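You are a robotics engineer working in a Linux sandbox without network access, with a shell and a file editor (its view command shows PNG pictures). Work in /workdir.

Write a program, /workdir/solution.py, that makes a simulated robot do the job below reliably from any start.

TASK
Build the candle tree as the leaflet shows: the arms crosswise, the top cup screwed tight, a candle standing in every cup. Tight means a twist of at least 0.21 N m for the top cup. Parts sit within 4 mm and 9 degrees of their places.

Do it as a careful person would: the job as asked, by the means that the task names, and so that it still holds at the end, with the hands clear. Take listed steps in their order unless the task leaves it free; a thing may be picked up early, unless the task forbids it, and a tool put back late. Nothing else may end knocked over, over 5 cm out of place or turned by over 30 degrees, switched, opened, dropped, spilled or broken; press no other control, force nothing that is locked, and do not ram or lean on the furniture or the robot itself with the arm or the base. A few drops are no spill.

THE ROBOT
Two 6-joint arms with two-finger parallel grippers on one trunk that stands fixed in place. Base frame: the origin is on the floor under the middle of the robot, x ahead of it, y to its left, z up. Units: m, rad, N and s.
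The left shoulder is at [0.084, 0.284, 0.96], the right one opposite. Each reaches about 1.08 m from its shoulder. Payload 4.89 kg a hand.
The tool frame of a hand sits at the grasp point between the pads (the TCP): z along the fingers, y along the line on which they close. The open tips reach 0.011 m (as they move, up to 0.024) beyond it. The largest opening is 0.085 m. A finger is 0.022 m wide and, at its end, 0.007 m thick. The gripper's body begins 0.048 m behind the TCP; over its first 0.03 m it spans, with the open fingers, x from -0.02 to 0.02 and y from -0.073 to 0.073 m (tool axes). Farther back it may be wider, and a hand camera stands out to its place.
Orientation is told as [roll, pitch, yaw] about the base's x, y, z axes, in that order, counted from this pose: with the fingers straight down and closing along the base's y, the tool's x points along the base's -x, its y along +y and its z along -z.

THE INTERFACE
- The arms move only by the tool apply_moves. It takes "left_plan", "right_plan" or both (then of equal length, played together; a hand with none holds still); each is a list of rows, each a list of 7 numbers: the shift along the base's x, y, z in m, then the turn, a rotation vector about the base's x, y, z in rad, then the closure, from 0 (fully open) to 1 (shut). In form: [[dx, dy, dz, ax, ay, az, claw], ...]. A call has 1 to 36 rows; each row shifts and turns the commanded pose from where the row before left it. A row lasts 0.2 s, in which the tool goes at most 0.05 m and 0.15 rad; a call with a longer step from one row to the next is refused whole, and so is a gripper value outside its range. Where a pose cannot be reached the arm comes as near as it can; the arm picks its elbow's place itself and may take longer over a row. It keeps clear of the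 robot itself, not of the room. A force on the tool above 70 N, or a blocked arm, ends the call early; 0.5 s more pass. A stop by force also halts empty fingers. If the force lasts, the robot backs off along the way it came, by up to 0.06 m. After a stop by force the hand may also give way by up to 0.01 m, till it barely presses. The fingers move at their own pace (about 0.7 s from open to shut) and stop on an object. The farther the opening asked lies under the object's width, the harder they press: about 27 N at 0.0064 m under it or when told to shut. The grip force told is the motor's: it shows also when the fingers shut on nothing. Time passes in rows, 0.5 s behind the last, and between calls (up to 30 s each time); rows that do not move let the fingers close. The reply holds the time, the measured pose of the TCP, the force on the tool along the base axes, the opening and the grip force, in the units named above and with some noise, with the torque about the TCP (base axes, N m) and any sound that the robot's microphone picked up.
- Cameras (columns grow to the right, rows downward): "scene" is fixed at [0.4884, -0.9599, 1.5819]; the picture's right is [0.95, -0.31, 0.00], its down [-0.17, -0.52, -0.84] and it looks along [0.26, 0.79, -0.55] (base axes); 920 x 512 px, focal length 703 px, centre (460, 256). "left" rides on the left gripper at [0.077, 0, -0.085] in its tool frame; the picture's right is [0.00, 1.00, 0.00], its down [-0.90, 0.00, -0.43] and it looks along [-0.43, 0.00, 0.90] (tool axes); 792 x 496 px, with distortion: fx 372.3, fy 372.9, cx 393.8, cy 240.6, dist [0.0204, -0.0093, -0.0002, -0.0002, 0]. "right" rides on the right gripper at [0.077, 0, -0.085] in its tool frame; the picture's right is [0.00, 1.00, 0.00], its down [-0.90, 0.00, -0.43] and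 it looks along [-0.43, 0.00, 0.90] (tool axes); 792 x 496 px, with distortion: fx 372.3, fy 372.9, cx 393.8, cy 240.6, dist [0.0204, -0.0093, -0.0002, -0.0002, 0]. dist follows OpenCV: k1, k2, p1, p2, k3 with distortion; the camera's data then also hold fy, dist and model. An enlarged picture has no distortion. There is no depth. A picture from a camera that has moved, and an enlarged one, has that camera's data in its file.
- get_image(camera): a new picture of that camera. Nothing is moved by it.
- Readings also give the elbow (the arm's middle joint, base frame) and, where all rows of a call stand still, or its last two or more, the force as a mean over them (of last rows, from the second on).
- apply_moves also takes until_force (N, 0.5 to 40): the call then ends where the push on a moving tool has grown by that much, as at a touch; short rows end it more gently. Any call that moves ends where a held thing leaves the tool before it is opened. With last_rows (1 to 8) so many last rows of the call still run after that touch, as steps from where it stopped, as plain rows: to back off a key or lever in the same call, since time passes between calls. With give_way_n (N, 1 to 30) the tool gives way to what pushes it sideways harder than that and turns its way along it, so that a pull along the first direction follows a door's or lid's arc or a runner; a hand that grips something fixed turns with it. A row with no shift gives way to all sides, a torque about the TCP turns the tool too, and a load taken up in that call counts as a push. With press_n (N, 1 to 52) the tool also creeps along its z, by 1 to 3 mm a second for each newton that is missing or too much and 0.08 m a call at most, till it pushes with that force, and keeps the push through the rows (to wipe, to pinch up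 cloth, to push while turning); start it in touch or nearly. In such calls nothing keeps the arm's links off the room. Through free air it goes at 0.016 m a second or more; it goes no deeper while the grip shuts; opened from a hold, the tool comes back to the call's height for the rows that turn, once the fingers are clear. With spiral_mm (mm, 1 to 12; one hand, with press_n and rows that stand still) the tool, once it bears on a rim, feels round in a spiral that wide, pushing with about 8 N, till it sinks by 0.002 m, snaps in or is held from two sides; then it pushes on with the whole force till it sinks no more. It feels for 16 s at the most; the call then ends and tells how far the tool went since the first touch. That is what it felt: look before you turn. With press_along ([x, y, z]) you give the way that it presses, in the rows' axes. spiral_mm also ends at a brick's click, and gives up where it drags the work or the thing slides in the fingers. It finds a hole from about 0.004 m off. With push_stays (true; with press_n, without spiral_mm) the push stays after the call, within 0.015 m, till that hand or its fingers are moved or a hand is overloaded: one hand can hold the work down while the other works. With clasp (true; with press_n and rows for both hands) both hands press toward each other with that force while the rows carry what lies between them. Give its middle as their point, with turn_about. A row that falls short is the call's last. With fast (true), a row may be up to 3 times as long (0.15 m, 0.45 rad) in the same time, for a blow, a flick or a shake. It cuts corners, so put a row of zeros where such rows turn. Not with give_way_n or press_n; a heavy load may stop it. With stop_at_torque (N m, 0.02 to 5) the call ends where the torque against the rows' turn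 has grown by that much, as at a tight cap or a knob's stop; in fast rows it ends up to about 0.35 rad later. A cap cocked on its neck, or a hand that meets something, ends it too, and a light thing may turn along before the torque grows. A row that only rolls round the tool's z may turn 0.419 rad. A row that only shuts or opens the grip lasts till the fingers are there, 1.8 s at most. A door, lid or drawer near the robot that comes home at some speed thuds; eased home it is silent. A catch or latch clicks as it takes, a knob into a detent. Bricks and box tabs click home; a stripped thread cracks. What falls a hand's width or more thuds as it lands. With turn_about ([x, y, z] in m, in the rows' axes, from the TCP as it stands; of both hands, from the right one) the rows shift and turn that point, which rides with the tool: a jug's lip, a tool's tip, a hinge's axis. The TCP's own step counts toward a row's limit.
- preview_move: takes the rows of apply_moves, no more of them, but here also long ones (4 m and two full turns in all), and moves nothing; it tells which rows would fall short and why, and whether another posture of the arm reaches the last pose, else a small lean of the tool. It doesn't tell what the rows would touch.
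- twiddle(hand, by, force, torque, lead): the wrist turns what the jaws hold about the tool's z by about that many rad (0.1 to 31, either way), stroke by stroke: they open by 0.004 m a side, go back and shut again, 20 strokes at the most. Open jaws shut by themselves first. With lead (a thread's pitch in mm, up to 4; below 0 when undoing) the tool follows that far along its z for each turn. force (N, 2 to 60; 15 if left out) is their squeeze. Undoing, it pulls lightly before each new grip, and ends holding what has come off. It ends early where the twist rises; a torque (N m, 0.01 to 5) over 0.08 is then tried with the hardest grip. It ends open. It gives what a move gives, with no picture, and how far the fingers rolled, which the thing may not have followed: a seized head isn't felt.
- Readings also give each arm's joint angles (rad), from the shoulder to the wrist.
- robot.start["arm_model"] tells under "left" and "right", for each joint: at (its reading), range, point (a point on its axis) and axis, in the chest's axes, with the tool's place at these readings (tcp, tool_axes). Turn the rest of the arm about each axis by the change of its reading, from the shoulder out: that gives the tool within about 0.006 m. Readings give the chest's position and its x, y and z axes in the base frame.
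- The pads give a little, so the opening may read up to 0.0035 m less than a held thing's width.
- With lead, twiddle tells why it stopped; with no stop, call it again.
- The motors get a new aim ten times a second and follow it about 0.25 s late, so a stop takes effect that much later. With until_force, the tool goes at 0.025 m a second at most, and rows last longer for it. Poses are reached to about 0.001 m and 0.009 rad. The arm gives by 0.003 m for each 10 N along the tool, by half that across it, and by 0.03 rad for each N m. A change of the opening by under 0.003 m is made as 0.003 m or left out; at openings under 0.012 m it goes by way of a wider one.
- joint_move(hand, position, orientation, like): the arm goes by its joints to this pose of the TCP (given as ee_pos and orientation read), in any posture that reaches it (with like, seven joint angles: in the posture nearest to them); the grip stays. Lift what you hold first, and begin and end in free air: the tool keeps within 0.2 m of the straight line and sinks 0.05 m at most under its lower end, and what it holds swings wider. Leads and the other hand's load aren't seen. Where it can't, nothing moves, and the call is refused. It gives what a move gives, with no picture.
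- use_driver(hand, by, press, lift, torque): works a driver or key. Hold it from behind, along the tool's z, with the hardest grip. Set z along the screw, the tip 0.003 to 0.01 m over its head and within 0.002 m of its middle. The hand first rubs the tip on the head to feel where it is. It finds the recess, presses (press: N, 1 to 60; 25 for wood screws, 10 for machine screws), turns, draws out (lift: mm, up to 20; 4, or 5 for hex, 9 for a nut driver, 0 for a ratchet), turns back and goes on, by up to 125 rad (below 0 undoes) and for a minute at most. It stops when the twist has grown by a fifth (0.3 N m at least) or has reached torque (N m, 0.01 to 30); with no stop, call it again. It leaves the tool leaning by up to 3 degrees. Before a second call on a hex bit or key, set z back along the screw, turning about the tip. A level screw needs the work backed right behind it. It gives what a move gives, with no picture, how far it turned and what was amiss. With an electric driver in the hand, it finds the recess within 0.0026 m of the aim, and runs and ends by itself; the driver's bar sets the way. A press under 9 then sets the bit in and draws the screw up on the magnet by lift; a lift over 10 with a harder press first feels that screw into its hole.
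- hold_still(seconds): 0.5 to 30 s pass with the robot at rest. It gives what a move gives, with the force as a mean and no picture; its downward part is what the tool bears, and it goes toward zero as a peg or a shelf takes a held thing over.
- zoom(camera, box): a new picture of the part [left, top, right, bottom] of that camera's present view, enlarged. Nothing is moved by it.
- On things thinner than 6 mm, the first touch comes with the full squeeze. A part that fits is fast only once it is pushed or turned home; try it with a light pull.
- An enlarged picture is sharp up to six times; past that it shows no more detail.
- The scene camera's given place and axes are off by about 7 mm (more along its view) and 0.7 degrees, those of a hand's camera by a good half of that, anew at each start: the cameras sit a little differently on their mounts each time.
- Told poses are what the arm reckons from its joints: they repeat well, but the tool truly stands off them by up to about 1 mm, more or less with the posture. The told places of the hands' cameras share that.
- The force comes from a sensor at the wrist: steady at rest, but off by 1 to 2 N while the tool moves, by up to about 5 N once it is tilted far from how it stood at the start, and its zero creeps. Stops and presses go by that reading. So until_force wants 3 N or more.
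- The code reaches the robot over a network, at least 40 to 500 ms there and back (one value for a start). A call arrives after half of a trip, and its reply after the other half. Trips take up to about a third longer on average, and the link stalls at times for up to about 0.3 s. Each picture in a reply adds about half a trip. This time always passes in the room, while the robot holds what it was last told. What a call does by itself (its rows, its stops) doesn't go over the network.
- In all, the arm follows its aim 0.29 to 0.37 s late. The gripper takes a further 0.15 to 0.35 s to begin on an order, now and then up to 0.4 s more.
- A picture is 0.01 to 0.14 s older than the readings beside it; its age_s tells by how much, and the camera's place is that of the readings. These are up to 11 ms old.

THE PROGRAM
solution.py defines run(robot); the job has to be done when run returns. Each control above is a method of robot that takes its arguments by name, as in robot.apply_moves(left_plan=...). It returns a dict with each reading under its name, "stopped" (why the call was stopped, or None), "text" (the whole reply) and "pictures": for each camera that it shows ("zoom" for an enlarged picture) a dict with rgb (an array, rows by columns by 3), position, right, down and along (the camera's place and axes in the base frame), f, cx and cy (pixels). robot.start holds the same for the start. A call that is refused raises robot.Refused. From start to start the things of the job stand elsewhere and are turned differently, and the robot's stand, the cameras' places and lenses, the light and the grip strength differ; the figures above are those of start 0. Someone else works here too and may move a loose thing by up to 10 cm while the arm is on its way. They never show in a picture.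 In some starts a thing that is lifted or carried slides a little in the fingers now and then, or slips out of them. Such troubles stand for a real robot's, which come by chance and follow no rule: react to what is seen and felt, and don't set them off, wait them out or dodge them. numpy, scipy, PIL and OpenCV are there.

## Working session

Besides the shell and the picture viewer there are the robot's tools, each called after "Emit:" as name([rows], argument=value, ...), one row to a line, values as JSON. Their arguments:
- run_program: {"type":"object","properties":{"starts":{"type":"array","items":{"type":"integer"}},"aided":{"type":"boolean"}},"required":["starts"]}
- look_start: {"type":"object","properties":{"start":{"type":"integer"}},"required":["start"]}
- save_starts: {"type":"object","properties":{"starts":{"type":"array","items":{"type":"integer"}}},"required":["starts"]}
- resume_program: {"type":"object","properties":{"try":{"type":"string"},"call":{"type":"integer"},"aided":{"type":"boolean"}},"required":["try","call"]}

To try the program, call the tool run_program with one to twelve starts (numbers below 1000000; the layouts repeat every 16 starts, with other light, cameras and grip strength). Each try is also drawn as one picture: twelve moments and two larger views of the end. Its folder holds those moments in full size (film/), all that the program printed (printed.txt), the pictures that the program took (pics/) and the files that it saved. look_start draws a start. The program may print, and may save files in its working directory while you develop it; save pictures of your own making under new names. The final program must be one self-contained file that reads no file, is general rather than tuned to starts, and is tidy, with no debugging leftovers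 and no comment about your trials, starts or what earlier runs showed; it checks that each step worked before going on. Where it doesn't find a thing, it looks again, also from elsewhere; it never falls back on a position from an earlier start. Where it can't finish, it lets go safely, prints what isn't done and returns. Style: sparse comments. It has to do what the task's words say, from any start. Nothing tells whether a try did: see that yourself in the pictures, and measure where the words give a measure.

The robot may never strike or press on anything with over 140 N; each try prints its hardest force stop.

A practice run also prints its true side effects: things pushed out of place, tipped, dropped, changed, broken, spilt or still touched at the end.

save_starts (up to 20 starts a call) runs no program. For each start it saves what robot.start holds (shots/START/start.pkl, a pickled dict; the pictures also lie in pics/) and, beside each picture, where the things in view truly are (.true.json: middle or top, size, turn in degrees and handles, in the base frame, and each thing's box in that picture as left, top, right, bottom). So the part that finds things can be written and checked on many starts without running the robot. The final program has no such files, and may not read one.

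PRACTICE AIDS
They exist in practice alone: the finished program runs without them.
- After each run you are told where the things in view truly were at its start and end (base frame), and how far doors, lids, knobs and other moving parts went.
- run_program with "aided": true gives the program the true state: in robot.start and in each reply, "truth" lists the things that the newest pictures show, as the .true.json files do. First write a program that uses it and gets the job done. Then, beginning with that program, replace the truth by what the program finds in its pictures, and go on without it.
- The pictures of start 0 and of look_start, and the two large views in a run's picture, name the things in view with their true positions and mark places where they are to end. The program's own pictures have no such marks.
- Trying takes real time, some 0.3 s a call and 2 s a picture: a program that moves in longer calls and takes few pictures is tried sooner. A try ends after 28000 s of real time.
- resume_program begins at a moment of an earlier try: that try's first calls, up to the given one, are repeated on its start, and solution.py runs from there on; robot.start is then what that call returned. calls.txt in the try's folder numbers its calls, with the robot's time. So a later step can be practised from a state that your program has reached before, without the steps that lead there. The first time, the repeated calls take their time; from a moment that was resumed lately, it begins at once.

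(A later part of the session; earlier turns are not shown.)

```bash
cd /workdir && cat dev/p1_geometry.py dev/p2_hand.py
```

```text
"""Builds the candle tree: bead, long arm, bead, medium arm, bead, short arm, top cup, seven candles."""
import dataclasses
import functools
import itertools

import cv2
import numpy as np
from numpy.linalg import inv, norm
from scipy.spatial.transform import Rotation

X, Y, Z = np.eye(3)
DEG = np.pi / 180

# Sizes of the parts. Each part's origin is the middle of its underside, an arm runs along its x.
DOME, SQUARE_TOP, ROD_TOP = 0.032, 0.147, 0.165
BEAD_HEIGHT, BEAD_RADIUS = 0.028, 0.0165
ARM_THICK, CUP_RIM = 0.012, 0.027
SPAN = {'long arm': 0.115, 'medium arm': 0.088, 'short arm': 0.060}
TOP_CUP_HEIGHT, TOP_CUP_FLOOR = 0.035, 0.020
CANDLE_HEIGHT, RACK_FLOOR, RACK_TOP = 0.084, 0.006, 0.024
STACK = ['bead', 'long arm', 'bead', 'medium arm', 'bead', 'short arm', 'top cup']
HEIGHT = {'bead': BEAD_HEIGHT, 'top cup': TOP_CUP_HEIGHT, 'candle': CANDLE_HEIGHT, **dict.fromkeys(SPAN, ARM_THICK)}
WIDTH = {'bead': 0.032, 'top cup': 0.0316, 'candle': 0.02, 'foot': 0.008}  # where the fingers take it
THREAD = 0.006  # how far the top cup is screwed down
TIGHT = 0.28  # N m, with a margin over the 0.21 asked for
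HOVER = 0.05  # height from which a hand comes down on a thing
AMPLE = 0.049  # score of a pose with all the room and reach that is wanted


class Trouble(Exception):
    """A step did not work; it may be tried again after a new look."""


def unit(v):
    return v / norm(v, axis=-1, keepdims=True)


def frame(p=(0, 0, 0), turn=(0, 0, 0)):
    """Poses as 4 x 4 matrices, from places and rotation vectors (one or many)."""
    p, turn = np.broadcast_arrays(np.asarray(p, float), np.asarray(turn, float))
    T = np.zeros(p.shape[:-1] + (4, 4))
    T[..., :3, :3] = Rotation.from_rotvec(turn.reshape(-1, 3).copy()).as_matrix().reshape(p.shape[:-1] + (3, 3))
    T[..., :3, 3] = p
    T[..., 3, 3] = 1
    return T


def spin(angle):
    return frame(turn=np.multiply.outer(angle, Z))


def raised(T, height):
    return frame(np.multiply.outer(height, Z)) @ T


def apply(T, points):
    return points @ np.swapaxes(T[..., :3, :3], -1, -2) + T[..., None, :3, 3]


def turn_between(A, B):
    return Rotation.from_matrix(B[:3, :3] @ A[:3, :3].T).as_rotvec()


def heading(T):
    return np.arctan2(T[1, 0], T[0, 0])


def lean(T):
    return np.arccos(np.clip(T[2, 2], -1, 1))


def flat_distance(A, B):
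    return norm(A[..., :2, 3] - B[..., :2, 3], axis=-1)


def pointing(p, yaw=0.0, tilt=0.0):
    """Tool pose with the fingers leaning from straight down toward yaw."""
    return frame(p) @ spin(yaw) @ frame(turn=np.multiply.outer(np.pi - np.asarray(tilt), Y))


def block(x, low, high, half_x=0.0, half_y=0.0, radius=0.0):
    return frame([x, 0, (low + high) / 2]), np.array([half_x, half_y, (high - low) / 2, radius])


def arm_blocks(span):
    return [block(0, 0, ARM_THICK, span, 0.01), block(0, 0, ARM_THICK, 0.013, 0, 0.014),
            block(span, 0, CUP_RIM, radius=0.0145), block(-span, 0, CUP_RIM, radius=0.0145)]


BLOCKS = {
    'foot': [block(0, 0, 0.02, radius=0.06), block(0, 0, 0.027, radius=0.028), block(0, 0, ROD_TOP, radius=0.005)],
    'bead': [block(0, 0.005, 0.023, radius=BEAD_RADIUS), block(0, 0, BEAD_HEIGHT, radius=0.011)],
    'top cup': [block(0, 0, TOP_CUP_HEIGHT, radius=0.016)],
    'candle': [block(0, 0, 0.078, radius=0.01), block(0, 0, 0.092, radius=0.003)],
    'rack': [block(0, 0, RACK_TOP, 0.115, 0.058)],
    'leaflet': [(frame(turn=-27 * DEG * X) @ frame([0, 0.05, 0.15]), np.array([0.213, 0.053, 0.153, 0]))],
    **{kind: arm_blocks(span) for kind, span in SPAN.items()},
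}


class Thing:
    """A part at a place in the frame of its base: another part, a hand, or the room (None)."""

    def __init__(self, kind, place):
        self.kind, self.place, self.base = kind, place, None

    @property
    def T(self):
        return self.base.T @ self.place if self.base else self.place

    def put(self, T, base=None):
        self.base, self.place = base, inv(base.T) @ T if base else T

    @property
    def middle(self):
        return (self.T @ BLOCKS[self.kind][0][0])[:3, 3]

    def solids(self):
        return [(self.T @ T, size) for T, size in BLOCKS[self.kind]]


def carries(base, thing):
    return thing is base or isinstance(thing.base, Thing) and carries(base, thing.base)


def solids_of(things):
    return [solid for thing in things for solid in thing.solids()]


def distance_to(solids, points, limit=0.1):
    """Signed distance from points to the nearest solid, up to the limit."""
    flat = points.reshape(-1, 3)
    best = np.full(len(flat), limit)
    for T, size in solids:
        q = np.abs(flat @ T[:3, :3] - T[:3, 3] @ T[:3, :3]) - size[:3]
        near = np.flatnonzero(np.maximum(np.maximum(q[:, 0], q[:, 1]) - size[3], q[:, 2]) < best)
        x, y, z = q[near].T
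        side = np.hypot(np.maximum(x, 0), np.maximum(y, 0)) + np.minimum(np.maximum(x, y), 0) - size[3]
        d = np.hypot(np.maximum(side, 0), np.maximum(z, 0)) + np.minimum(np.maximum(side, z), 0)
        best[near] = np.minimum(best[near], d)
    return best.reshape(points.shape[:-1])


def part_balls(kind):
    """Balls (x, y, z, radius) that cover a part."""
    if kind in SPAN:
        span = SPAN[kind]
        return np.array([[x, 0, 0.01, 0.014] for x in np.linspace(-span, span, 15)]
                        + [[x, 0, 0.014, 0.018] for x in (-span, span)])
    if kind == 'foot':
        return np.array([[r * np.cos(a), r * np.sin(a), 0.011, 0.011] for r in (0.025, 0.05) for a in np.arange(16) * np.pi / 8])
    if kind == 'candle':
        return np.array([[0, 0, z, 0.012] for z in np.linspace(0.008, 0.078, 7)])
    return np.array([[0, 0, 0.014, 0.017] if kind == 'bead' else [0, 0, 0.0175, 0.022]])


UPPER_ARM, FOREARM, WRIST_SIDE, WRIST_LINK, HAND_LENGTH = 0.425, 0.392, 0.134, 0.1, 0.242
FULL_GAP, MAX_ROLL = 0.085, 2.88


def tip_reach(gap):
    return np.sqrt(0.0567 ** 2 - (gap / 2 - 0.0054) ** 2) - 0.0327


def finger_balls(gap):
    y, tip = gap / 2, tip_reach(gap)
    one = [[x, y + 0.0035, tip - z, 0.004] for x in (-0.0075, 0, 0.0075) for z in (0.0038, 0.012, 0.022, 0.033)]
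    one += [[x, y + 0.008, tip - z, 0.0065] for x in (-0.003, 0.003) for z in (0.013, 0.024)]
    one += [[x, y + out, tip - 0.046, 0.011] for x in (-0.009, 0.009) for out in (0.009, 0.02)]
    knuckle, joint = np.array([0, y + 0.022, tip - 0.046]), np.array([0, 0.055 + y / 5, -0.066 - y / 2])
    one += [[*(knuckle + share * (joint - knuckle)), 0.015] for share in (0.35, 0.7, 1)]
    return np.array(one + [[x, -y, z, r] for x, y, z, r in one])


BODY_BALLS = np.array(
    [[x, y, -0.056, 0.008] for x in (-0.012, 0, 0.012) for y in (-0.014, 0, 0.014)]
    + [[0, y, z, 0.021] for y in (-0.022, 0, 0.022) for z in (-0.072, -0.088)]
    + [[0.031 * np.cos(a), 0.031 * np.sin(a), -0.104, 0.01] for a in np.arange(12) * np.pi / 6]
    + [[0, 0, z, 0.046] for z in (-0.13, -0.155, -0.18)] + [[0, 0, z, 0.055] for z in (-0.21, -0.24, -0.27)]
    + [[x, y, z, 0.008] for y in (-0.008, 0.008) for x, z in ((0.091, -0.1), (0.075, -0.108), (0.071, -0.094), (0.087, -0.086))]
    + [[0.081, 0, -0.097, 0.016], [0.055, 0, -0.114, 0.012]]
    + [[-0.047, y, z, 0.008] for y in (-0.009, 0, 0.009) for z in (-0.085, -0.097, -0.109)] + [[-0.037, 0, -0.088, 0.011]])


class Hand:
    def __init__(self, robot, name):
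        self.robot, self.name = robot, name
        self.side = 1 if name == 'left' else -1
        self.update(robot.start)
        self.shoulder = np.add(robot.start['arm_model'][name]['point'][0], robot.start['chest position'])
        self.aim = self.T
        self.claw = 1 - min(self.gap / FULL_GAP, 1)
        self.held = self.width = None  # the part in the fingers, and the gap that it leaves
        self.mount = np.eye(4)  # correction of the camera's told pose
        self.camera = inv(self.T) @ camera_pose(robot.start['pictures'][name])
        self.wood = None  # the table's colour in its pictures
        self.home = pointing([0.42, 0.42 * self.side, 1.05])

    def read(self, key):
        return np.asarray(self.state[f'{self.name}_{key}'], float)

    def update(self, state):
        self.state = state
        self.T = frame(self.read('ee_pos'), Rotation.from_euler('xyz', self.read('orientation')).as_rotvec()) @ pointing([0, 0, 0])
        self.gap = float(self.read('finger_gap'))

    @property
    def balls(self):
        """Balls that cover the fingers and their load, in the tool's frame."""
        load = part_balls(self.held.kind) if self.held else np.zeros((0, 4))
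        return np.vstack([finger_balls(self.gap), np.c_[apply(self.held.place if self.held else np.eye(4), load[:, :3]), load[:, 3]]])

    def wrist(self, tcp, z):
        """Wrist centre, the arm plane's normal and the direction of the wrist's last link."""
        centre = tcp - HAND_LENGTH * z
        d = centre - self.shoulder
        swing = np.arctan2(d[:, 1], d[:, 0]) + self.side * np.arcsin(np.minimum(WRIST_SIDE / np.hypot(d[:, 0], d[:, 1]), 1))
        normal = np.stack([-np.sin(swing), np.cos(swing), 0 * swing], 1)
        return centre, normal, unit(np.cross(z, normal))

    def posture(self, T):
        """For tool poses: the spare reach, the wrist's roll and balls that cover the arm."""
        z = T[:, :3, 2]
        centre, normal, link = self.wrist(T[:, :3, 3], z)
        roll = np.arctan2((np.cross(link, T[:, :3, 0]) * z).sum(1), -(link * T[:, :3, 0]).sum(1))
        inner = centre - WRIST_LINK * link
        end = inner + self.side * WRIST_SIDE * normal
        length = norm(end - self.shoulder, axis=1, keepdims=True)
        along = (end - self.shoulder) / length
        part = (length ** 2 + UPPER_ARM ** 2 - FOREARM ** 2) / (2 * length)
        elbow = self.shoulder + part * along + np.sqrt(np.maximum(UPPER_ARM ** 2 - part ** 2, 0)) * np.cross(along, normal)
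        balls = [inner + s * link for s in (-0.025, 0, 0.035, 0.07)]
        balls += [inner + s * self.side * normal for s in (0.04, 0.08, 0.12, 0.16)]
        balls += [end + s * (elbow - end) for s in np.linspace(0.1, 0.8, 7)]
        spare = np.minimum(UPPER_ARM + FOREARM - 0.004 - length[:, 0], length[:, 0] - 0.3)
        spare[(np.abs(roll) > MAX_ROLL) | (np.abs((z * normal).sum(1)) > 0.85)] = -1
        return spare, roll, np.stack(balls, 1)

    def room(self, T, balls, solids, table):
        """For tool poses: the clearance of some balls (fingers, load) and that of the rest of the arm."""
        links = self.posture(T)[2]
        fingers = (distance_to(solids, apply(T, balls[:, :3])) - balls[:, 3]).min(1)
        points = np.concatenate([apply(T, BODY_BALLS[:, :3]), links], 1)
        radii = np.r_[BODY_BALLS[:, 3], np.full(links.shape[1], 0.056)]
        return fingers, (np.minimum(distance_to(solids, points), points[..., 2] - table) - radii).min(1)

    def between(self, A, B, step=0.02):
        """Poses on the straight way from A to B, with the wrist rolling inside its range."""
        rolls = self.posture(np.array([A, B]))[1]
        turn = abs(rolls[1] - rolls[0]) + norm(A[:3, 2] - B[:3, 2])
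        count = int(max(norm(B[:3, 3] - A[:3, 3]) / step, turn / 0.1)) + 1
        s = np.linspace(0, 1, count + 1)[1:, None]
        T = frame(A[:3, 3] + s * (B[:3, 3] - A[:3, 3]))
        z = unit(A[:3, 2] + s * (B[:3, 2] - A[:3, 2]))
        link = self.wrist(T[:, :3, 3], z)[2]
        roll = rolls[0] + s * (rolls[1] - rolls[0])
        x = np.sin(roll) * np.cross(z, link) - np.cos(roll) * link
        T[:, :3, :3] = np.stack([x, np.cross(z, x), z], 2)
        return T

    def route(self, goal, solids, table):
        """A short clear way to the goal, by two via poses."""
        balls = self.balls
        solids = solids + [(frame((table - 0.5) * Z), np.array([3, 3, 0.515, 0]))]
        ends = np.array([self.aim, goal])
        slack = np.minimum(*self.room(ends, balls, solids, table)) - 0.002
        least = min(self.posture(ends)[0].min() - 0.002, 0)

        def clear(A, B):
            T = self.between(A, B, 0.015)
            needed = (slack + 0.2 * norm(T[:, None, :3, 3] - ends[:, :3, 3], axis=2)).min(1)
            return (self.posture(T)[0] > least).all() and \
                (np.minimum(*self.room(T, balls, solids, table)) >= np.minimum(needed, 0.018)).all()

        shifts = np.array([[back, aside, up] for back in (0, -0.06, -0.14, -0.25) for aside in (0, -0.12, 0.12, -0.24, 0.24)
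                           for up in (0, 0.03, 0.06, 0.1, 0.14, 0.19, 0.25)])
        outs, ins = (frame(shifts @ spin(np.arctan2(*(T[1::-1, 3] - self.shoulder[1::-1])))[:3, :3].T) @ T for T in ends)
        legs = norm(shifts, axis=1)
        length = 1.2 * (legs[:, None] + legs) + norm(outs[:, None, :3, 3] - ins[:, :3, 3], axis=2)
        leaves = functools.cache(lambda i: clear(self.aim, outs[i]))
        arrives = functools.cache(lambda j: clear(ins[j], goal))
        tried = 0
        for i, j in zip(*np.unravel_index(np.argsort(length, axis=None), length.shape)):
            if leaves(i) and arrives(j):
                if clear(outs[i], ins[j]):
                    return [outs[i], ins[j], goal]
                tried += 1
                if tried > 1500:
                    break
        raise Trouble(f'no clear way for the {self.name} hand')

    def call(self, control, **options):
        self.update(getattr(self.robot, control)(**options))
        if self.held and self.gap < self.width - 0.006:
            kind, self.held, self.aim = self.held.kind, None, self.T
            raise Trouble(f'the {kind} slipped out of the {self.name} hand')
        return self.state['stopped']

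    def follow(self, poses, **options):
        """Moves through the poses; returns why it stopped early, if it did."""
        rows = []
        for T in poses:
            shift, turn = T[:3, 3] - self.aim[:3, 3], turn_between(self.aim, T)
            count = int(max(norm(shift) / 0.045, norm(turn) / 0.14)) + 1
            rows += [[*(shift / count).tolist(), *(turn / count).tolist(), float(self.claw)]] * count
            self.aim = T
        for first in range(0, len(rows), 36):
            stopped = self.call('apply_moves', **{f'{self.name}_plan': rows[first:first + 36]}, **options)
            if stopped:
                self.aim = self.T
                return stopped
        return None

    def slide(self, goal, step=0.02, **options):
        return self.follow([*self.between(self.aim, goal, step), goal], **options)

    def lift(self, height):
        if self.slide(raised(self.aim, height), 0.01):
            raise Trouble(self.state['stopped'])

    def travel(self, goal, solids, table):
        poses = [self.aim]
        for via in self.route(goal, solids, table):
            if not np.allclose(via, poses[-1]):
                poses += [*self.between(poses[-1], via, 0.025 if self.held else 0.04), via]
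        stopped = self.follow(poses[1:] + [goal] * 3)
        if stopped:
            raise Trouble(stopped)
        self.aim = self.T

    def settle(self, goal, tolerance=0.0005):
        """Brings the measured pose to the goal, in free air."""
        for _ in range(3):
            self.aim = self.T
            if norm(goal[:3, 3] - self.aim[:3, 3]) < tolerance and norm(turn_between(self.aim, goal)) < 0.006:
                break
            stopped = self.follow([*self.between(self.aim, goal, 0.01)] + [goal] * 3)
            if stopped:
                raise Trouble(stopped)
        self.aim = self.T

    def open(self, gap):
        self.claw = 1 - gap / FULL_GAP
        return self.follow([self.aim])

    def twist(self, angle):
        """Rolls the tool a little; returns the torque about the vertical."""
        self.follow([self.aim @ spin(angle)])
        return self.read('ft_torque')[2]

    def see(self):
        picture = self.robot.get_image(camera=self.name)['pictures'][self.name]
        note('      settled by', (camera_pose(picture) @ inv(self.camera) - self.T)[:3, 3] * 1000)  #dev
        self.aim = self.T = camera_pose(picture) @ inv(self.camera)
        return View(picture, self)

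    def zoom(self, view, point):
        """The surroundings of a point in the present view, three times enlarged."""
        whole = np.array(view.rgb.shape[1::-1])
        corner = np.clip(view.project(point) - whole / 6, 0, whole - whole // 3).astype(int)
        box = [*corner.tolist(), *(corner + whole // 3).tolist()]
        return View(self.robot.zoom(camera=self.name, box=box)['pictures']['zoom'], self)
```

```bash
cd /workdir && cat dev/p3_sight.py dev/p4_fit.py
```

```text
def rim(z, radius, slopes=(90,), x=0.0):
    """Samples of a round edge: place, direction, and two normals that must face the eye for it to show."""
    a = np.linspace(0, 2 * np.pi, int(np.clip(radius * 3000, 12, 90)), endpoint=False)
    out = np.stack([np.cos(a), np.sin(a), 0 * a], 1)
    normals = [np.cos(s * DEG) * out + np.sin(s * DEG) * Z for s in (slopes[0], slopes[-1])]
    return np.stack([x * X + z * Z + radius * out, np.cross(Z, out), *normals], 1)


def crease(a, b, normals, count=None):
    a, b = np.array(a, float), np.array(b, float)
    count = count or int(np.clip(norm(b - a) / 0.003, 2, 40))
    return np.array([[a + (i + 0.5) / count * (b - a), unit(b - a), normals[0], normals[-1]] for i in range(count)])


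def copies(edges, *maps):
    return np.concatenate([np.concatenate(edges) @ np.array(M, float).T for M in maps])


QUARTERS = spin(np.arange(4) * np.pi / 2)[:, :3, :3]


def arm_edges(span):
    border = [(0, 0.014), (0.016, 0.014), (0.028, 0.01), (span - 0.026, 0.01), (span - 0.013, 0.015)]
    side = [crease([*a, z], [*b, z], normals) for a, b in zip(border, border[1:])
            for z, normals in ((ARM_THICK, [Z]), (0, [Y - 0.15 * Z]))]
    hole = [crease([0.0044, -0.0035, ARM_THICK], [0.0044, 0.0035, ARM_THICK], [Z], 5)]
    cups = [rim(CUP_RIM, radius, x=x) for x in (-span, span) for radius in (0.0139, 0.0116)]
    return np.concatenate([copies(side, *(np.diag([i, j, 1]) for i in (1, -1) for j in (1, -1))), copies(hole, *QUARTERS), *cups])


def rod_edges():
    corners = [crease([0.004, y, 0.04], [0.004, y, SQUARE_TOP], normals, 14)
               for y, side in ((-0.0033, -Y), (0.0033, Y)) for normals in ([X + side, -X], [X, X + side])]
    return copies(corners + [crease([0.004, -0.003, SQUARE_TOP], [0.004, 0.003, SQUARE_TOP], [X + 2 * Z], 8)], *QUARTERS)


SHEET = apply(frame(turn=-27 * DEG * X), np.array([[-0.21, 0, 0], [0.21, 0, 0], [0.21, 0, 0.297], [-0.21, 0, 0.297]]))
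EDGES = {
    'foot': np.concatenate([rim(0.0011, 0.0598, (0,)), rim(0.0105, 0.0598, (22, 180)), rim(0.012, 0.0562, (0,)),
                            rim(0.017, 0.056, (50, 180)), rim(ROD_TOP, 0.002), rod_edges()]),
    'bead': np.concatenate([rim(z, radius, slopes) for z, up in ((0, -1), (BEAD_HEIGHT, 1)) for radius, slopes in
                            ((0.0069, [90 * up]), (0.009, [90 * up, 180 + 58 * up]), (0.009, [58 * up, -90 * up]))]),
    'top cup': np.concatenate([rim(TOP_CUP_HEIGHT, 0.0144), rim(TOP_CUP_HEIGHT, 0.0144, (0, -90)), rim(TOP_CUP_HEIGHT, 0.0116),
                               rim(0.002, 0.0156, (0,)), rim(0.002, 0.0156, (-90, 180))]),
    'candle': np.concatenate([rim(0, 0.01, (0,)), rim(0, 0.01, (-90, 180)), rim(0.076, 0.0098, (45, 180))]),
    'leaflet': np.concatenate([crease(a, b, [Z]) for a, b in zip(SHEET, np.roll(SHEET, 1, 0))]),
    **{kind: arm_edges(span) for kind, span in SPAN.items()},
}
# Smooth round faces, whose outline depends on the viewpoint: x, then height and radius at both ends.
CONES = {
    'foot': [(0, 0.153, 0.003, 0.163, 0.003)],
    'top cup': [(0, 0.002, 0.0158, 0.018, 0.0158), (0, 0.021, 0.0144, 0.034, 0.0144)],
    'candle': [(0, 0.002, 0.01, 0.075, 0.01), (0, 0.077, 0.009, 0.083, 0.002)],
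    **{kind: [(x, 0.013, 0.0139, 0.026, 0.0139) for x in (-span, span)] for kind, span in SPAN.items()},
}


def outline(kind, eye):
    """Places and directions of the edges of a part that face an eye, in the part's frame."""
    edges = EDGES[kind]
    found = [edges[(np.einsum('nij,nj->ni', edges[:, 2:], eye - edges[:, 0]) > 0).all(1), :2]]
    for x, low, r_low, high, r_high in CONES.get(kind, []):
        to_eye = eye - [x, 0, low]
        cosine = (r_low + (r_high - r_low) / (high - low) * to_eye[2]) / np.hypot(*to_eye[:2])
        for sign in (1, -1) if abs(cosine) < 0.9 else ():
            out = spin(np.arctan2(to_eye[1], to_eye[0]) + sign * np.arccos(cosine))[:3, 0]
            found.append(crease([x, 0, low] + r_low * out, [x, 0, high] + r_high * out, [Z], int((high - low) / 0.002) + 2)[:, :2])
    if kind == 'bead':
        to_eye = eye - BEAD_HEIGHT / 2 * Z
        lift = BEAD_RADIUS ** 2 / norm(to_eye)
        ring = rim(lift, np.sqrt(BEAD_RADIUS ** 2 - lift ** 2))[:, :2] @ Rotation.align_vectors([to_eye], [Z])[0].as_matrix().T
        ring = ring[np.abs(ring[:, 0, 2]) < BEAD_HEIGHT / 2 - 0.0005]
        found.append(ring + [BEAD_HEIGHT / 2 * Z, 0 * Z])
    return np.concatenate(found).swapaxes(0, 1)


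def camera_pose(picture):
    axes = np.transpose([picture['right'], picture['down'], picture['along']])
    return frame(picture['position'], Rotation.from_matrix(axes).as_rotvec())


class View:
    """One picture, with the camera that took it."""

    def __init__(self, picture, hand):
        self.hand, self.tool = hand, hand.T
        self.told = camera_pose(picture)
        self.error = np.eye(4)  # of the arm's reckoning in this posture
        self.focal = np.array([picture['f'], picture.get('fy', picture['f'])])
        self.centre = np.array([picture['cx'], picture['cy']]) - 0.5
        self.distortion = picture.get('dist', np.zeros(5))
        self.rgb = np.array(picture['rgb'], np.float32)
        balls = finger_balls(hand.gap)
        self.finger_balls = apply(self.tool, balls[:, :3]), balls[:, 3]
        self.load = hand.held.solids() if hand.held else []

    @property
    def T(self):
        return self.told @ self.hand.mount @ self.error

    @property
    def eye(self):
        return self.T[:3, 3]

    def project(self, points):
        """Pixels of points; those that are far out of view get a pixel outside the picture."""
        T = self.T
        local = (points - T[:3, 3]) @ T[:3, :3]
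        depth = np.maximum(local[..., 2], 1e-3)
        x, y = np.clip(local[..., 0] / depth, -2, 2), np.clip(local[..., 1] / depth, -2, 2)
        k1, k2, p1, p2, k3 = self.distortion
        rr = np.minimum(x * x + y * y, 2.2)
        radial = 1 + rr * (k1 + rr * (k2 + rr * k3))
        bent = [x * radial + 2 * p1 * x * y + p2 * (rr + 2 * x * x), y * radial + 2 * p2 * x * y + p1 * (rr + 2 * y * y)]
        return (np.stack(bent, -1) * self.focal + self.centre).astype(np.float32)

    def sees(self, points, solids=(), margin=4):
        pixels = self.project(points)
        seen = ((pixels > margin) & (pixels < np.array(self.rgb.shape[1::-1]) - margin)).all(1)
        rays, lengths = unit(self.eye - points), norm(self.eye - points, axis=1)
        centres, radii = self.finger_balls
        offsets = centres - points[:, None]
        along = np.clip(np.einsum('nkj,nj->nk', offsets, rays), 0, lengths[:, None])
        seen &= (norm(offsets - along[..., None] * rays[:, None], axis=2) > radii + 0.0005).all(1)
        if seen.any() and solids:
            steps = np.minimum(np.arange(0.003, 0.25, 0.004), lengths[seen, None])
            seen[seen] = distance_to(solids, points[seen, None] + steps[..., None] * rays[seen, None], 0.0).min(1) > -0.0005
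        return seen

    def tints(self):
        """Redness, yellowness and brightness of each pixel."""
        logs = np.log(cv2.GaussianBlur(self.rgb, (0, 0), 1) + 10)
        return np.dstack([logs[..., 0] - logs[..., 1], logs[..., 1] - logs[..., 2], logs[..., 2]])

    def colours(self):
        """The same, against the table's colour in this picture."""
        samples = self.tints[::3, ::3].reshape(-1, 3)
        wood = samples[(np.abs(samples - self.hand.wood) < [0.12, 0.2, 0.5]).all(1)]
        return self.tints - (np.median(wood, 0) if len(wood) > 500 else self.hand.wood)

    def uncovered(self, things):
        """Mask of the pixels that show neither the fingers nor one of the things."""
        mask = np.ones(self.rgb.shape[:2], np.float32)
        centres, radii = self.finger_balls
        for pixel, radius in zip(self.project(centres), (radii + 0.002) * self.focal[0] / norm(centres - self.eye, axis=1)):
            cv2.circle(mask, pixel.astype(int).tolist(), int(1.3 * radius), 0, -1)
        ring = spin(np.arange(12) * np.pi / 6 + np.pi / 12)[:, :3, 0]
        for T, size in solids_of(things):
            flat = np.sign(ring) * size[:3] + (size[3] + 0.003) * ring
            corners = apply(T, np.vstack([flat + sign * (size[2] + 0.002) * Z for sign in (1, -1)]))
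            corners = corners[(corners - self.eye) @ self.T[:3, 2] > 0.01]
            if len(corners) > 2:
                cv2.fillConvexPoly(mask, cv2.convexHull(self.project(corners).astype(np.int32)), 0)
        return mask

    def edges(self, kind, T, solids, reach):
        """For the visible outline of a part: the colour steps found across it, within reach."""
        points, directions = outline(kind, apply(inv(T), self.eye[None])[0])
        points, directions = apply(T, points), directions @ T[:3, :3].T
        normals = np.cross(directions, unit(points - self.eye))
        keep = self.sees(points, solids) & (norm(normals, axis=1) > 0.15)
        if keep.sum() < 8:
            return None
        points, normals = points[keep], unit(normals[keep])
        pixel = (points - self.eye) @ self.T[:3, 2] / self.focal[0]
        step = np.maximum(0.6 * pixel, reach / 30)
        half = int(reach / np.median(step)) + 7
        across = step[:, None] * np.arange(-half, half + 1)
        lines = points[:, None] + across[..., None] * normals[:, None]
        along = (2 * step[:, None] * np.cross(normals, unit(points - self.eye)))[:, None]
        colours = sum(cv2.remap(self.rgb, self.project(lines + k * along), None, cv2.INTER_LINEAR,
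                                borderMode=cv2.BORDER_REPLICATE) for k in (-1, 0, 1)) / 3
        change = colours[:, 3:] - colours[:, :-3]
        relative = change / ((colours[:, 3:] + colours[:, :-3]) / 2 + 20)
        shade = relative.mean(2)
        strength = np.sqrt(shade ** 2 + 6 * ((relative - shade[..., None]) ** 2).sum(2))
        size = norm(change, axis=2) + 1e-6
        before, here, after = size[:, :-2], size[:, 1:-1], size[:, 2:]
        peak = (here >= before) & (here > after)
        shift = np.where(peak, (after - before) / np.maximum(2 * (2 * here - before - after), 1e-6), 0)
        strength = peak * strength[:, 1:-1] ** 2
        return points, normals, pixel, across[:, 2:-3] + (0.5 + shift) * step[:, None], strength / (strength + 0.2 ** 2)


def rod_turn(views, foot, low=0.06):
    """The turn of the square rod, from where its long edges show in enlarged views."""
    across, turns = np.arange(-140, 141) * 0.00005, np.arange(90) * DEG
    corners = apply(spin(turns[:, None] + np.arange(4) * np.pi / 2), np.array([[0.004, -0.0033, 0], [0.004, 0.0033, 0]])).reshape(90, 8, 3)
    score = np.zeros(90)
    for view in views:
        to_eye = (view.eye - foot.T[:3, 3]) * [1, 1, 0]
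        side = np.cross(Z, unit(to_eye))
        pixels = view.project(foot.T[:3, 3] + across[:, None] * side + np.linspace(low, 0.137, 64)[:, None, None] * Z)
        strip = cv2.remap(view.rgb, pixels, None, cv2.INTER_CUBIC, borderMode=cv2.BORDER_REPLICATE).reshape(4, 16, -1, 3).mean(1)
        steps = np.sqrt(norm(np.gradient(cv2.GaussianBlur(strip, (7, 1), 1.5), axis=1), axis=2)).mean(0)
        for i, near in enumerate(corners @ unit(to_eye)):
            at = corners[i] @ side / (1 - near / norm(to_eye))
            ends = [at.argmin(), at.argmax()]
            shown = at[near >= np.interp(at, at[ends], near[ends]) - 1e-9]
            pattern = np.exp(-0.5 * ((across[12:-12, None] - shown) / 0.00012) ** 2).max(1)
            score[i] += np.correlate(steps - np.median(steps), unit(pattern)).max()
    return turns[score.argmax()]


def twist(points, normals, T):
    """How a small shift and turn of frame T, in its own axes, moves points along their normals."""
    return np.hstack([normals @ T[:3, :3], np.cross(points - T[:3, 3], normals) @ T[:3, :3]])


def spread(shift, turn):
    return np.r_[np.broadcast_to(shift, 3), np.broadcast_to(turn, 3)].astype(float)


class Unknown:
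    """A pose to be fitted; it may depart from its first value by about sigma, along the axes of a frame."""

    def __init__(self, owner, key, axes, sigma):
        self.owner, self.key, self.axes, self.sigma = owner, key, axes, sigma
        self.first, self.change = getattr(owner, key), np.zeros(6)
        self.local = self.first @ inv(owner.T) @ axes if key == 'place' else axes

    def move(self, change):
        self.change = self.change + change
        setattr(self.owner, self.key, self.local @ frame(self.change[:3], self.change[3:]) @ inv(self.local) @ self.first)


def resting(thing, shift=0.01, turn=0.3, height=0.0003, tilt=0.001):
    return Unknown(thing, 'place', frame(thing.middle), spread([shift, shift, height], [tilt, tilt, turn]))


def fit(views, parts, reach, others=(), shared=(), level=None):
    """Moves the unknowns till the parts' outlines lie on edges; returns each part's share of matched outline."""
    unknowns = [*parts, *shared]
    at = {id(u.owner): slice(6 * i, 6 * i + 6) for i, u in enumerate(unknowns)}
    prior = np.diag(np.concatenate([u.sigma for u in unknowns]) ** 2)
    if level:
        heights = np.arange(len(parts)) * 6 + 2
        prior[np.ix_(heights, heights)] += level ** 2
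    stiffness = inv(prior)
    things = {*others, *(u.owner for u in parts)}
    for window in (reach, reach / 3, 0):
        rows = []
        for part, view in itertools.product(parts, views):
            thing = part.owner
            solids = solids_of(things - {thing}) + view.load * (thing.base is not view.hand)
            found = view.edges(thing.kind, thing.T, solids, 2 * window + 0.0006)
            if found:
                points, normals, pixel, offsets, strength = found
                J = np.zeros((len(points), len(prior)))
                for carrier in parts:
                    if carries(carrier.owner, thing):
                        J[:, at[id(carrier.owner)]] = twist(points, normals, carrier.axes @ frame(carrier.change[:3]))
                for owner in (view, view.hand):
                    if id(owner) in at:
                        J[:, at[id(owner)]] = -twist(points, normals, view.T)
                rows.append((thing, view, J, np.hypot(0.6 * pixel, 0.0002), offsets, strength))
        so_far, step = np.concatenate([u.change for u in unknowns]), np.zeros(len(prior))
        for width in np.geomspace(1, 0.25, 7) * window:
            A, b = stiffness.copy(), -stiffness @ so_far
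            support = {part.owner: [] for part in parts}
            for thing, view, J, noise, offsets, strength in rows:
                miss = offsets - (J @ step)[:, None]
                weights = strength * np.exp(-0.5 * miss ** 2 / (noise ** 2 + width ** 2)[:, None])
                total = weights.sum(1) + 1e-9
                trust = total / (total + 0.15) / (4 * noise ** 2 + width ** 2)
                A += J.T @ (trust[:, None] * J)
                b += J.T @ (trust * (weights * offsets).sum(1) / total)
                support[thing].append(total / (total + 0.15))
            step = np.linalg.solve(A, b)
        for u in unknowns:
            u.move(step[at[id(u.owner)]])
    return [np.concatenate(shares).sum() / (sum(map(len, shares)) + 10) if shares else 0.0 for shares in support.values()]
```

```bash
cd /workdir && cat dev/p5_find.py dev/p6_plan.py
```

```text
SEEN = 0.5  # share of an outline that must lie on edges for a part to count as seen


def ramp(value, low, high):
    return np.clip((value - low) / (high - low), 0, 1)


def likeness(kind, colours):
    """How much each pixel looks like the stuff that a thing is made of."""
    red, yellow, bright = np.moveaxis(colours, -1, 0)
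    if kind == 'table':
        return ramp(bright, -1.5, 0)
    if kind == 'leaflet':
        return ramp(-yellow, 0.2, 0.3) * ramp(bright, 0, 0.3)
    if kind == 'candle':
        return ramp(yellow, 0.15, 0.35) * ramp(-red, -0.17, -0.07)
    brass = ramp(yellow, 0.35, 0.65) * ramp(red, 0.08, 0.2)
    paint = ramp(red - yellow, 0.35, 0.6)
    return brass if kind == 'top cup' else paint if kind == 'foot' else np.maximum(paint, brass)


def marks(kind):
    """Points within a thing, and how far beside them its surroundings begin."""
    if kind == 'leaflet':
        return np.array([x * X + s * (SHEET[2] - SHEET[1]) for x in np.linspace(-0.2, 0.2, 9) for s in (0.04, 0.3, 0.55)]), 0.025
    if kind in SPAN:
        return np.array([[x, y, 0.01] for x in np.linspace(-1, 1, 13) * (SPAN[kind] + 0.006) for y in (-0.005, 0.005)]), 0.018
    if kind == 'candle':
        return np.array([[x, 0, z] for z in (0.026, 0.042, 0.058, 0.072) for x in (-0.003, 0.003)]), 0.02
    height, radius = (0.018, 0.044) if kind == 'foot' else (0.016, 0.009)
    return rim(height, radius)[::3, 0], 0.016 + radius / 4


def rests(kind):
    """The ways in which a part can rest on the table, upright first."""
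    if kind in ('foot', 'leaflet'):
        return [np.eye(4)]
    if kind in SPAN:
        return [np.eye(4), frame(CUP_RIM * Z, np.pi * X), frame([0, ARM_THICK / 2, 0.015], np.pi / 2 * X)]
    lying = frame([-HEIGHT[kind] / 2, 0, WIDTH[kind] / 2], np.pi / 2 * Y)
    return [np.eye(4), lying] + [frame(HEIGHT[kind] * Z, np.pi * X)] * (kind == 'top cup')


class Map:
    """What some views show over the table, seen from above, leaving out the known things."""

    def __init__(self, views, known, cell, low=(0.4, -0.75), high=(1.3, 0.85)):
        self.views, self.cell = views, cell
        xs, ys = (np.arange(a, b, cell) for a, b in zip(low, high))
        self.grid = np.stack(np.broadcast_arrays(xs[:, None], ys, 0.0), -1)
        self.masks = [view.uncovered(known) for view in views]
        self.solids = solids_of(known)

    def votes(self, kind, height):
        """Mean likeness at a height, and whether any view shows the place."""
        total = 0
        for view, mask in zip(self.views, self.masks):
            layers = np.dstack([likeness(kind, view.colours) * mask, mask]).astype(np.float32)
            total = total + cv2.remap(layers, view.project(self.grid + height * Z), None, cv2.INTER_LINEAR)
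        return total[..., 0] / np.maximum(total[..., 1], 1e-3), np.minimum(total[..., 1], 1)

    def bead_scores(self, height):
        """Beads are nearly as pale as the table, so they are told by their sharp round outline."""
        centres, total = self.grid + height * Z, 0
        for view, mask in zip(self.views, self.masks):
            pale = (view.colours @ [-2, -2, 1]).astype(np.float32)
            dy, dx = np.gradient(cv2.GaussianBlur(pale, (0, 0), 0.8) - cv2.GaussianBlur(pale, (0, 0), 3))
            rays = unit(centres - view.eye)
            right = unit(np.cross(view.T[:3, 1], rays))
            middle, u, v = (view.project(centres + BEAD_RADIUS * d) for d in (0, right, np.cross(rays, right)))
            for c, s in spin(np.arange(16) * np.pi / 8)[:, :2, 0].astype(np.float32):
                step = cv2.dilate(ramp(-c * dx - s * dy, 0.015, 0.05), np.ones((4, 4)))
                total = total + cv2.remap(np.dstack([step * mask, mask]), middle + c * (u - middle) + s * (v - middle), None, cv2.INTER_LINEAR)
        return total[..., 0] / (total[..., 1] + 6) * (distance_to(self.solids, centres) > 0.012)

    def colour_scores(self, kind, rest):
        """Likeness within a thing less that around it, at the best turn for each place."""
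        inside, reach = marks(kind)
        inside = apply(rest, inside)
        around = (inside[:, None] + reach * spin(np.arange(8) * np.pi / 4)[:, :3, 0]).reshape(-1, 3)
        around = around[distance_to(Thing(kind, rest).solids(), around) > 0.005]
        points, n = np.vstack([inside, around[::len(around) // 40 + 1]]), len(inside)
        heights, layer = np.unique(np.round(points[:, 2] / 0.004), return_inverse=True)
        votes, seen = np.array([self.votes(kind, height * 0.004) for height in heights]).swapaxes(0, 1)
        cells = np.argwhere(cv2.blur(votes[layer[norm(inside[:, :2], axis=1).argmin()]], (7, 7)) > 0.25)
        turns = np.arange(1 if kind in WIDTH and abs(rest[2, 2]) > 0.9 else 72) * 5 * DEG
        scores = np.zeros((len(turns), *self.grid.shape[:2]), np.float32)
        for score, offsets in zip(scores, apply(spin(turns), points)):
            at = np.clip(cells[:, None] + np.round(offsets[:, :2] / self.cell).astype(int), 0, np.array(score.shape) - 1)
            weight = seen[layer, at[..., 0], at[..., 1]]
            value = weight * votes[layer, at[..., 0], at[..., 1]]
            score[tuple(cells.T)] = (value[:, :n].sum(1) / np.maximum(weight[:, :n].sum(1), 0.7 * n)
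                                     - (value[:, n:].sum(1) + 1) / (weight[:, n:].sum(1) + 2))
        return scores.max(0), turns[scores.argmax(0)]

    def matches(self, kind, rest, count):
        """Poses that may suit a thing which rests as given (its height included), the likeliest first."""
        if kind == 'bead':
            score, turn = self.bead_scores(Thing(kind, rest).middle[2]), np.zeros(self.grid.shape[:2])
        else:
            score, turn = self.colour_scores(kind, rest)
        extra_turns = spin(np.arange(8 if kind == 'bead' and lean(rest) > 1 else 1) * np.pi / 8)
        for _ in range(count):
            best = np.unravel_index(score.argmax(), score.shape)
            if score[best] > 0.15:
                yield from frame(self.grid[best], turn[best] * Z) @ extra_turns @ rest
            score[norm(self.grid - self.grid[best], axis=2) < max(0.02, 5 * self.cell)] = 0


class Table:
    def __init__(self, height):
        self.height = height
        self.low, self.high = np.array([0.4, -0.75]), np.array([1.3, 0.85])

    def find_edges(self, views, known):
        """The front edge and the ends are the sharpest drops in brightness outside the known things."""
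        plan = Map(views, known, 0.005)
        bright, seen = plan.votes('table', self.height)
        bright[seen < 0.5] = np.nan
        middles = np.array([thing.middle[:2] for thing in known])
        xs, ys = plan.grid[:, 0, 0], plan.grid[0, :, 1]
        rise = np.median(np.nan_to_num(bright[4:] - bright[:-4])[:, np.abs(ys - middles[:, 1].mean()) < 0.4], 1)
        front = xs[2:-2][(rise * (xs[2:-2] < middles[:, 0].min())).argmax()]
        rise = np.median(np.nan_to_num(bright[:, 4:] - bright[:, :-4])[np.abs(xs - front - 0.17) < 0.15], 0)
        self.low = np.array([front, ys[2:-2][(rise * (ys[2:-2] < middles[:, 1].min())).argmax()]])
        self.high[1] = ys[2:-2][(rise * (ys[2:-2] > middles[:, 1].max())).argmin()]

    def margin(self, T):
        return np.minimum(T[..., :2, 3] - self.low, self.high - T[..., :2, 3]).min(-1)


def find(kind, views, known, table, count=1, ways=None, near=None):
    """The best-fitting things of a kind that the views show besides the known ones."""
    low, high = table.low, table.high
    if near is not None:
        low, high = np.maximum(low, near[:2] - 0.25), np.minimum(high, near[:2] + 0.25)
    plan = Map(views, known, 0.008 if kind == 'leaflet' else 0.0025, low - 0.02, high + 0.02)
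    found = []
    for rest in ways or rests(kind):
        for T in plan.matches(kind, raised(rest, table.height), count + 4):
            thing = Thing(kind, T)
            found.append((fit(views, [resting(thing, turn=0.5)], 1.6 * plan.cell, known)[0], thing))
    found.sort(key=lambda pair: -pair[0])
    note('find', kind, [(round(q, 2), t.middle.round(3), round(lean(t.T) / DEG)) for q, t in found[max(count - 2, 0):count + 1]])  #dev
    things = []
    for support, thing in found:
        if support > SEEN and all(norm(thing.middle - other.middle) > 0.018 for other in things):
            things.append(thing)
    return things[:count]


def symmetries(kind):
    """Turns of a part that make no difference."""
    count = 2 if kind in SPAN else 4 if kind == 'foot' else 24
    turns = spin(np.arange(count) * 2 * np.pi / count)
    return np.concatenate([turns, turns @ frame(BEAD_HEIGHT * Z, np.pi * X)]) if kind == 'bead' else turns


def alike(T, kind):
    turns = symmetries(kind)
    return T @ turns[turns[:, 2, 2] > 0]


def grips(thing, to_table):
    """Ways to hold a thing: a cost, the thing's pose in the tool's frame, and its width between the pads."""
    kind, lying = thing.kind, bool(abs(thing.T[2, 2]) < 0.5)

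    def grip(x, height, tilt, yaw=0.0, width=WIDTH.get(kind), above=0.0015, cost=0.0):
        stands = [(height, abs(tilt))] + [(width / 2, 90 - abs(tilt))] * lying
        depth = max(0.0235 - (z - above - 0.008 * np.sin(t * DEG)) / np.cos(t * DEG) for z, t in stands)
        tool = pointing([x, 0, height], yaw, tilt * DEG) @ frame([-0.004 * np.sin(tilt * DEG), 0, -max(depth, 0.008)])
        return cost + 0.0002 * abs(tilt), inv(tool), width

    height = 0.062 if kind == 'candle' else 0.014
    if kind == 'foot':
        return [grip(0, 0.12, tilt) for tilt in (0, 15, 30)]
    if kind in SPAN:
        neck = min(0.044, SPAN[kind] - 0.028)
        ways = [grip(0, 0.008, tilt, width=0.028) for tilt in (0, 12, 22, 30, -12, -22)]
        ways += [grip(x, 0.008, tilt, width=0.022, cost=0.007) for tilt in (0, 15, 30) for x in (neck, -neck)]
        return ways + [grip(SPAN[kind], 0.016, tilt, yaw * np.pi / 6, 0.028, cost=0.012)
                       for tilt in (0, 30) for yaw in range(12) if to_table]
    if lying:
        return [grip(0, height, tilt) for tilt in (45, -45, 55, -55, 65, -65)]
    if kind == 'top cup':
        return [grip(0, 0.016, tilt, above=0.004) for tilt in ((0, 12, 24, 36) if to_table else (0,))]
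    return [grip(0, height, tilt) for tilt in (0, 12, 24, 30, 36, 42)]


def rate(hand, poses, rise, gap, solids, table):
    """Scores of tool poses that are come to from straight above; below zero where they won't do."""
    score = np.full(len(poses), -1.0)
    ways = raised(poses[:, None], np.linspace(0, max(rise, HOVER), int(rise / 0.025) + 4))
    spare, roll = (a.reshape(ways.shape[:2]) for a in hand.posture(ways.reshape(-1, 4, 4))[:2])
    usable = (spare.min(1) > 0) & (np.abs(poses[:, 2, 1]) < 0.3) & (poses[:, 2, 2] < -0.3)
    if usable.any():
        fingers, body = (a.reshape(usable.sum(), -1).min(1) for a in
                         hand.room(ways[usable].reshape(-1, 4, 4), finger_balls(gap), solids, table.height))
        worth = (0.01 + np.minimum(body, 0.012) + 3 * np.minimum(fingers, 0.005) + np.minimum(spare[usable].min(1), 0.02) / 2
                 + 0.001 * (np.pi - np.abs(roll[usable, 0])))
        score[usable] = np.where((fingers > 0.001) & (body > 0.003), worth, -1)
    return score


def best_pose(hand, poses, grip, width, rise, solids, table):
    """Of the poses that a thing may have, the one best for this grip: score, pose and opening of the fingers."""
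    best = -1, None, None
    for extra, cost in ((0.02, 0), (0.013, 0.004), (0.008, 0.01)):
        if best[0] < AMPLE - cost:
            scores = rate(hand, poses @ inv(grip), rise, width + extra, solids, table) - cost
            if scores.max() > max(best[0], 0):
                best = scores.max(), poses[scores.argmax()], width + extra
    return best


@dataclasses.dataclass
class Transfer:
    score: float
    hand: Hand
    thing: Thing
    grip: np.ndarray
    width: float
    source: np.ndarray  # the thing's pose, turned as it is to be gripped
    opening: float
    spot: np.ndarray = None  # where it goes, if that is a place on the table


def plan(hands, thing, goals, rise, things, table, to_table=False):
    """The best way for one hand to take a thing and set it down in one of the goal poses, or None."""
    solids = solids_of(other for other in things if other is not thing)
    best = Transfer(0, *[None] * 6)
    for (cost, grip, width), hand in itertools.product(sorted(grips(thing, to_table), key=lambda way: way[0]), hands):
        if best.score < AMPLE - cost:
            score, source, opening = best_pose(hand, thing.T @ symmetries(thing.kind), grip, width, HOVER, solids, table)
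            if score - cost > best.score:
                score = min(score, best_pose(hand, goals, grip, width, rise, solids, table)[0]) - cost
                if score > best.score:
                    best = Transfer(score, hand, thing, grip, width, source, opening)
    return best if best.hand else None


def free_spots(hands, thing, things, table):
    """Upright poses for a thing on the table, with room around it and in easy reach, the best first."""
    xs, ys = (np.arange(low, high, 0.03) for low, high in zip(table.low, table.high))
    turns = np.arange(6 if thing.kind in SPAN else 1) * np.pi / 6
    spots = np.array([frame([x, y, table.height]) @ spin(turn) for x in xs for y in ys for turn in turns])
    balls = part_balls(thing.kind)
    points = apply(spots, balls[:, :3])
    solids = solids_of(other for other in things if other is not thing)
    room = np.minimum(*(distance_to(solids, points + height * Z, 0.12) - balls[:, 3] for height in (0, 0.08))).min(1)
    reach = np.max([norm(spots[:, :2, 3] - hand.shoulder[:2], axis=1) for hand in hands], 0)
    merit = room - 0.1 * flat_distance(spots, thing.T) - np.maximum(reach - 0.86, 0)
    merit[(room < 0.02) | (table.margin(frame(points)).min(1) < 0.05)] = -np.inf
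    while merit.max() > -np.inf:
        spot = spots[merit.argmax()]
        yield spot
        merit[(flat_distance(spots, spot) < 0.05) & (spots[:, 0, 0] == spot[0, 0])] = -np.inf


def relay(hands, thing, goals, rise, things, table):
    """A transfer to a spot on the table from which the thing can be brought to its goal (if it has one), or None."""
    others = [other for other in things if other is not thing]
    for spot in itertools.islice(free_spots(hands, thing, things, table), 12):
        transfer = plan(hands, thing, alike(spot, thing.kind), HOVER, things, table, to_table=True)
        onward = transfer if goals is None else transfer and plan(hands, Thing(thing.kind, spot), goals, rise, others, table)
        if onward:
            return dataclasses.replace(transfer, score=min(transfer.score, onward.score), spot=spot)
    return None


def choose(hands, kind, goal, rise, things, table):
    """The best transfer that brings a loose thing of this kind to the goal or nearer to it, or None."""
    loose = sorted((t for t in things if t.kind == kind and t.base is None), key=lambda t: flat_distance(t.T, goal))
    best = None
    for way, enough in ((plan, 0.025), (relay, 0)):
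        for thing in loose:
            option = way(hands, thing, alike(goal, kind), rise, things, table)
            if option and (best is None or option.score > best.score + 0.001):
                best = option
            if best and best.score > AMPLE - 0.004:
                break
        if best and best.score > enough:
            break
    return best


@dataclasses.dataclass
class Step:
    kind: str
    on: str
    place: np.ndarray
    rise: float  # how far above its place the part is clear of rod or cup


def leaflet_steps(quarter):
    steps, height = [], DOME
    for kind in STACK:
        place = spin((quarter + (kind == 'medium arm')) * np.pi / 2) @ frame(height * Z)
        steps.append(Step(kind, 'foot', place, ROD_TOP + 0.008 - height))
        height += HEIGHT[kind]
    steps += [Step('candle', arm, frame([x, 0, ARM_THICK]), 0.023) for arm, span in SPAN.items() for x in (span, -span)]
    return steps + [Step('candle', 'top cup', frame(TOP_CUP_FLOOR * Z), 0.023)]


def first(kind, things):
    return next((thing for thing in things if thing.kind == kind), None)


def clearance(kind, T, things):
    balls = part_balls(kind)
    return (distance_to(solids_of(things), apply(T, balls[:, :3])) - balls[:, 3]).min(-1)


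def in_the_way(site, things):
    return [t for t in things if t.kind in STACK and t.base is None and clearance('foot', site, [t]) < 0.02]


def set_aside(hands, thing, site, things, table):
    """A transfer that takes a thing away from where the foot is to go, or None."""
    return relay(hands, thing, None, 0, things + [Thing('foot', site)], table)


def rehearse(hands, site, quarter, things, table, least):
    """The score of the hardest step if the tree is built at this site; gives up once it falls to the least."""
    things = [Thing(t.kind, t.T) for t in things]
    foot, worst = first('foot', things), 1
    if flat_distance(site, foot.T) > 0.01:
        for thing in in_the_way(site, things):
            transfer = set_aside(hands, thing, site, things, table)
            if transfer is None:
                return -1
            thing.put(transfer.spot)
        if not plan(hands, foot, alike(site, 'foot'), HOVER, things, table):
            return -1
        foot.put(site)
    for step in leaflet_steps(quarter):
        base = first(step.on, things)
        goal = base.T @ step.place
        transfer = choose(hands, step.kind, goal, step.rise, things, table)
        trace(step.kind, transfer)  #dev
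        if transfer is None or transfer.score <= least:
            return -1
        transfer.thing.put(goal, base)
        if clearance(step.kind, goal, [t for t in things if not carries(foot, t)]) < 0.012:
            return -1
        worst = min(worst, transfer.score)
    return worst


def choose_site(hands, foot, things, table):
    """Where the foot should stand, as near as may be to where it is, and along which of its axes the long arm goes."""
    shifts = np.array([[x, y, 0] for x in np.arange(-8, 9) for y in np.arange(-8, 9)]) * 0.025
    sites, moved = frame(shifts) @ foot.T, shifts.any(1)
    cost = moved * (0.008 + 0.03 * norm(shifts, axis=1) + [0.003 * len(in_the_way(site, things)) for site in sites])
    reach = np.min([norm(sites[:, :2, 3] - hand.shoulder[:2], axis=1) for hand in hands], 0)
    room = clearance('foot', sites, [t for t in things if t.kind not in ('foot', *STACK)])
    usable = (reach < 0.875) & (~moved | (room > 0.03) & (table.margin(sites) > 0.09))
    best = 0, foot.T, 0
    for i, quarter in itertools.product([i for i in np.argsort(cost) if usable[i]][:40], (0, 1)):
        if best[0] > AMPLE - 0.009 - cost[i]:
            break
        score = rehearse(hands, sites[i], quarter, things, table, best[0] + cost[i]) - cost[i]
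        if score > best[0]:
            best = score, sites[i], quarter
    return best[1:]
```

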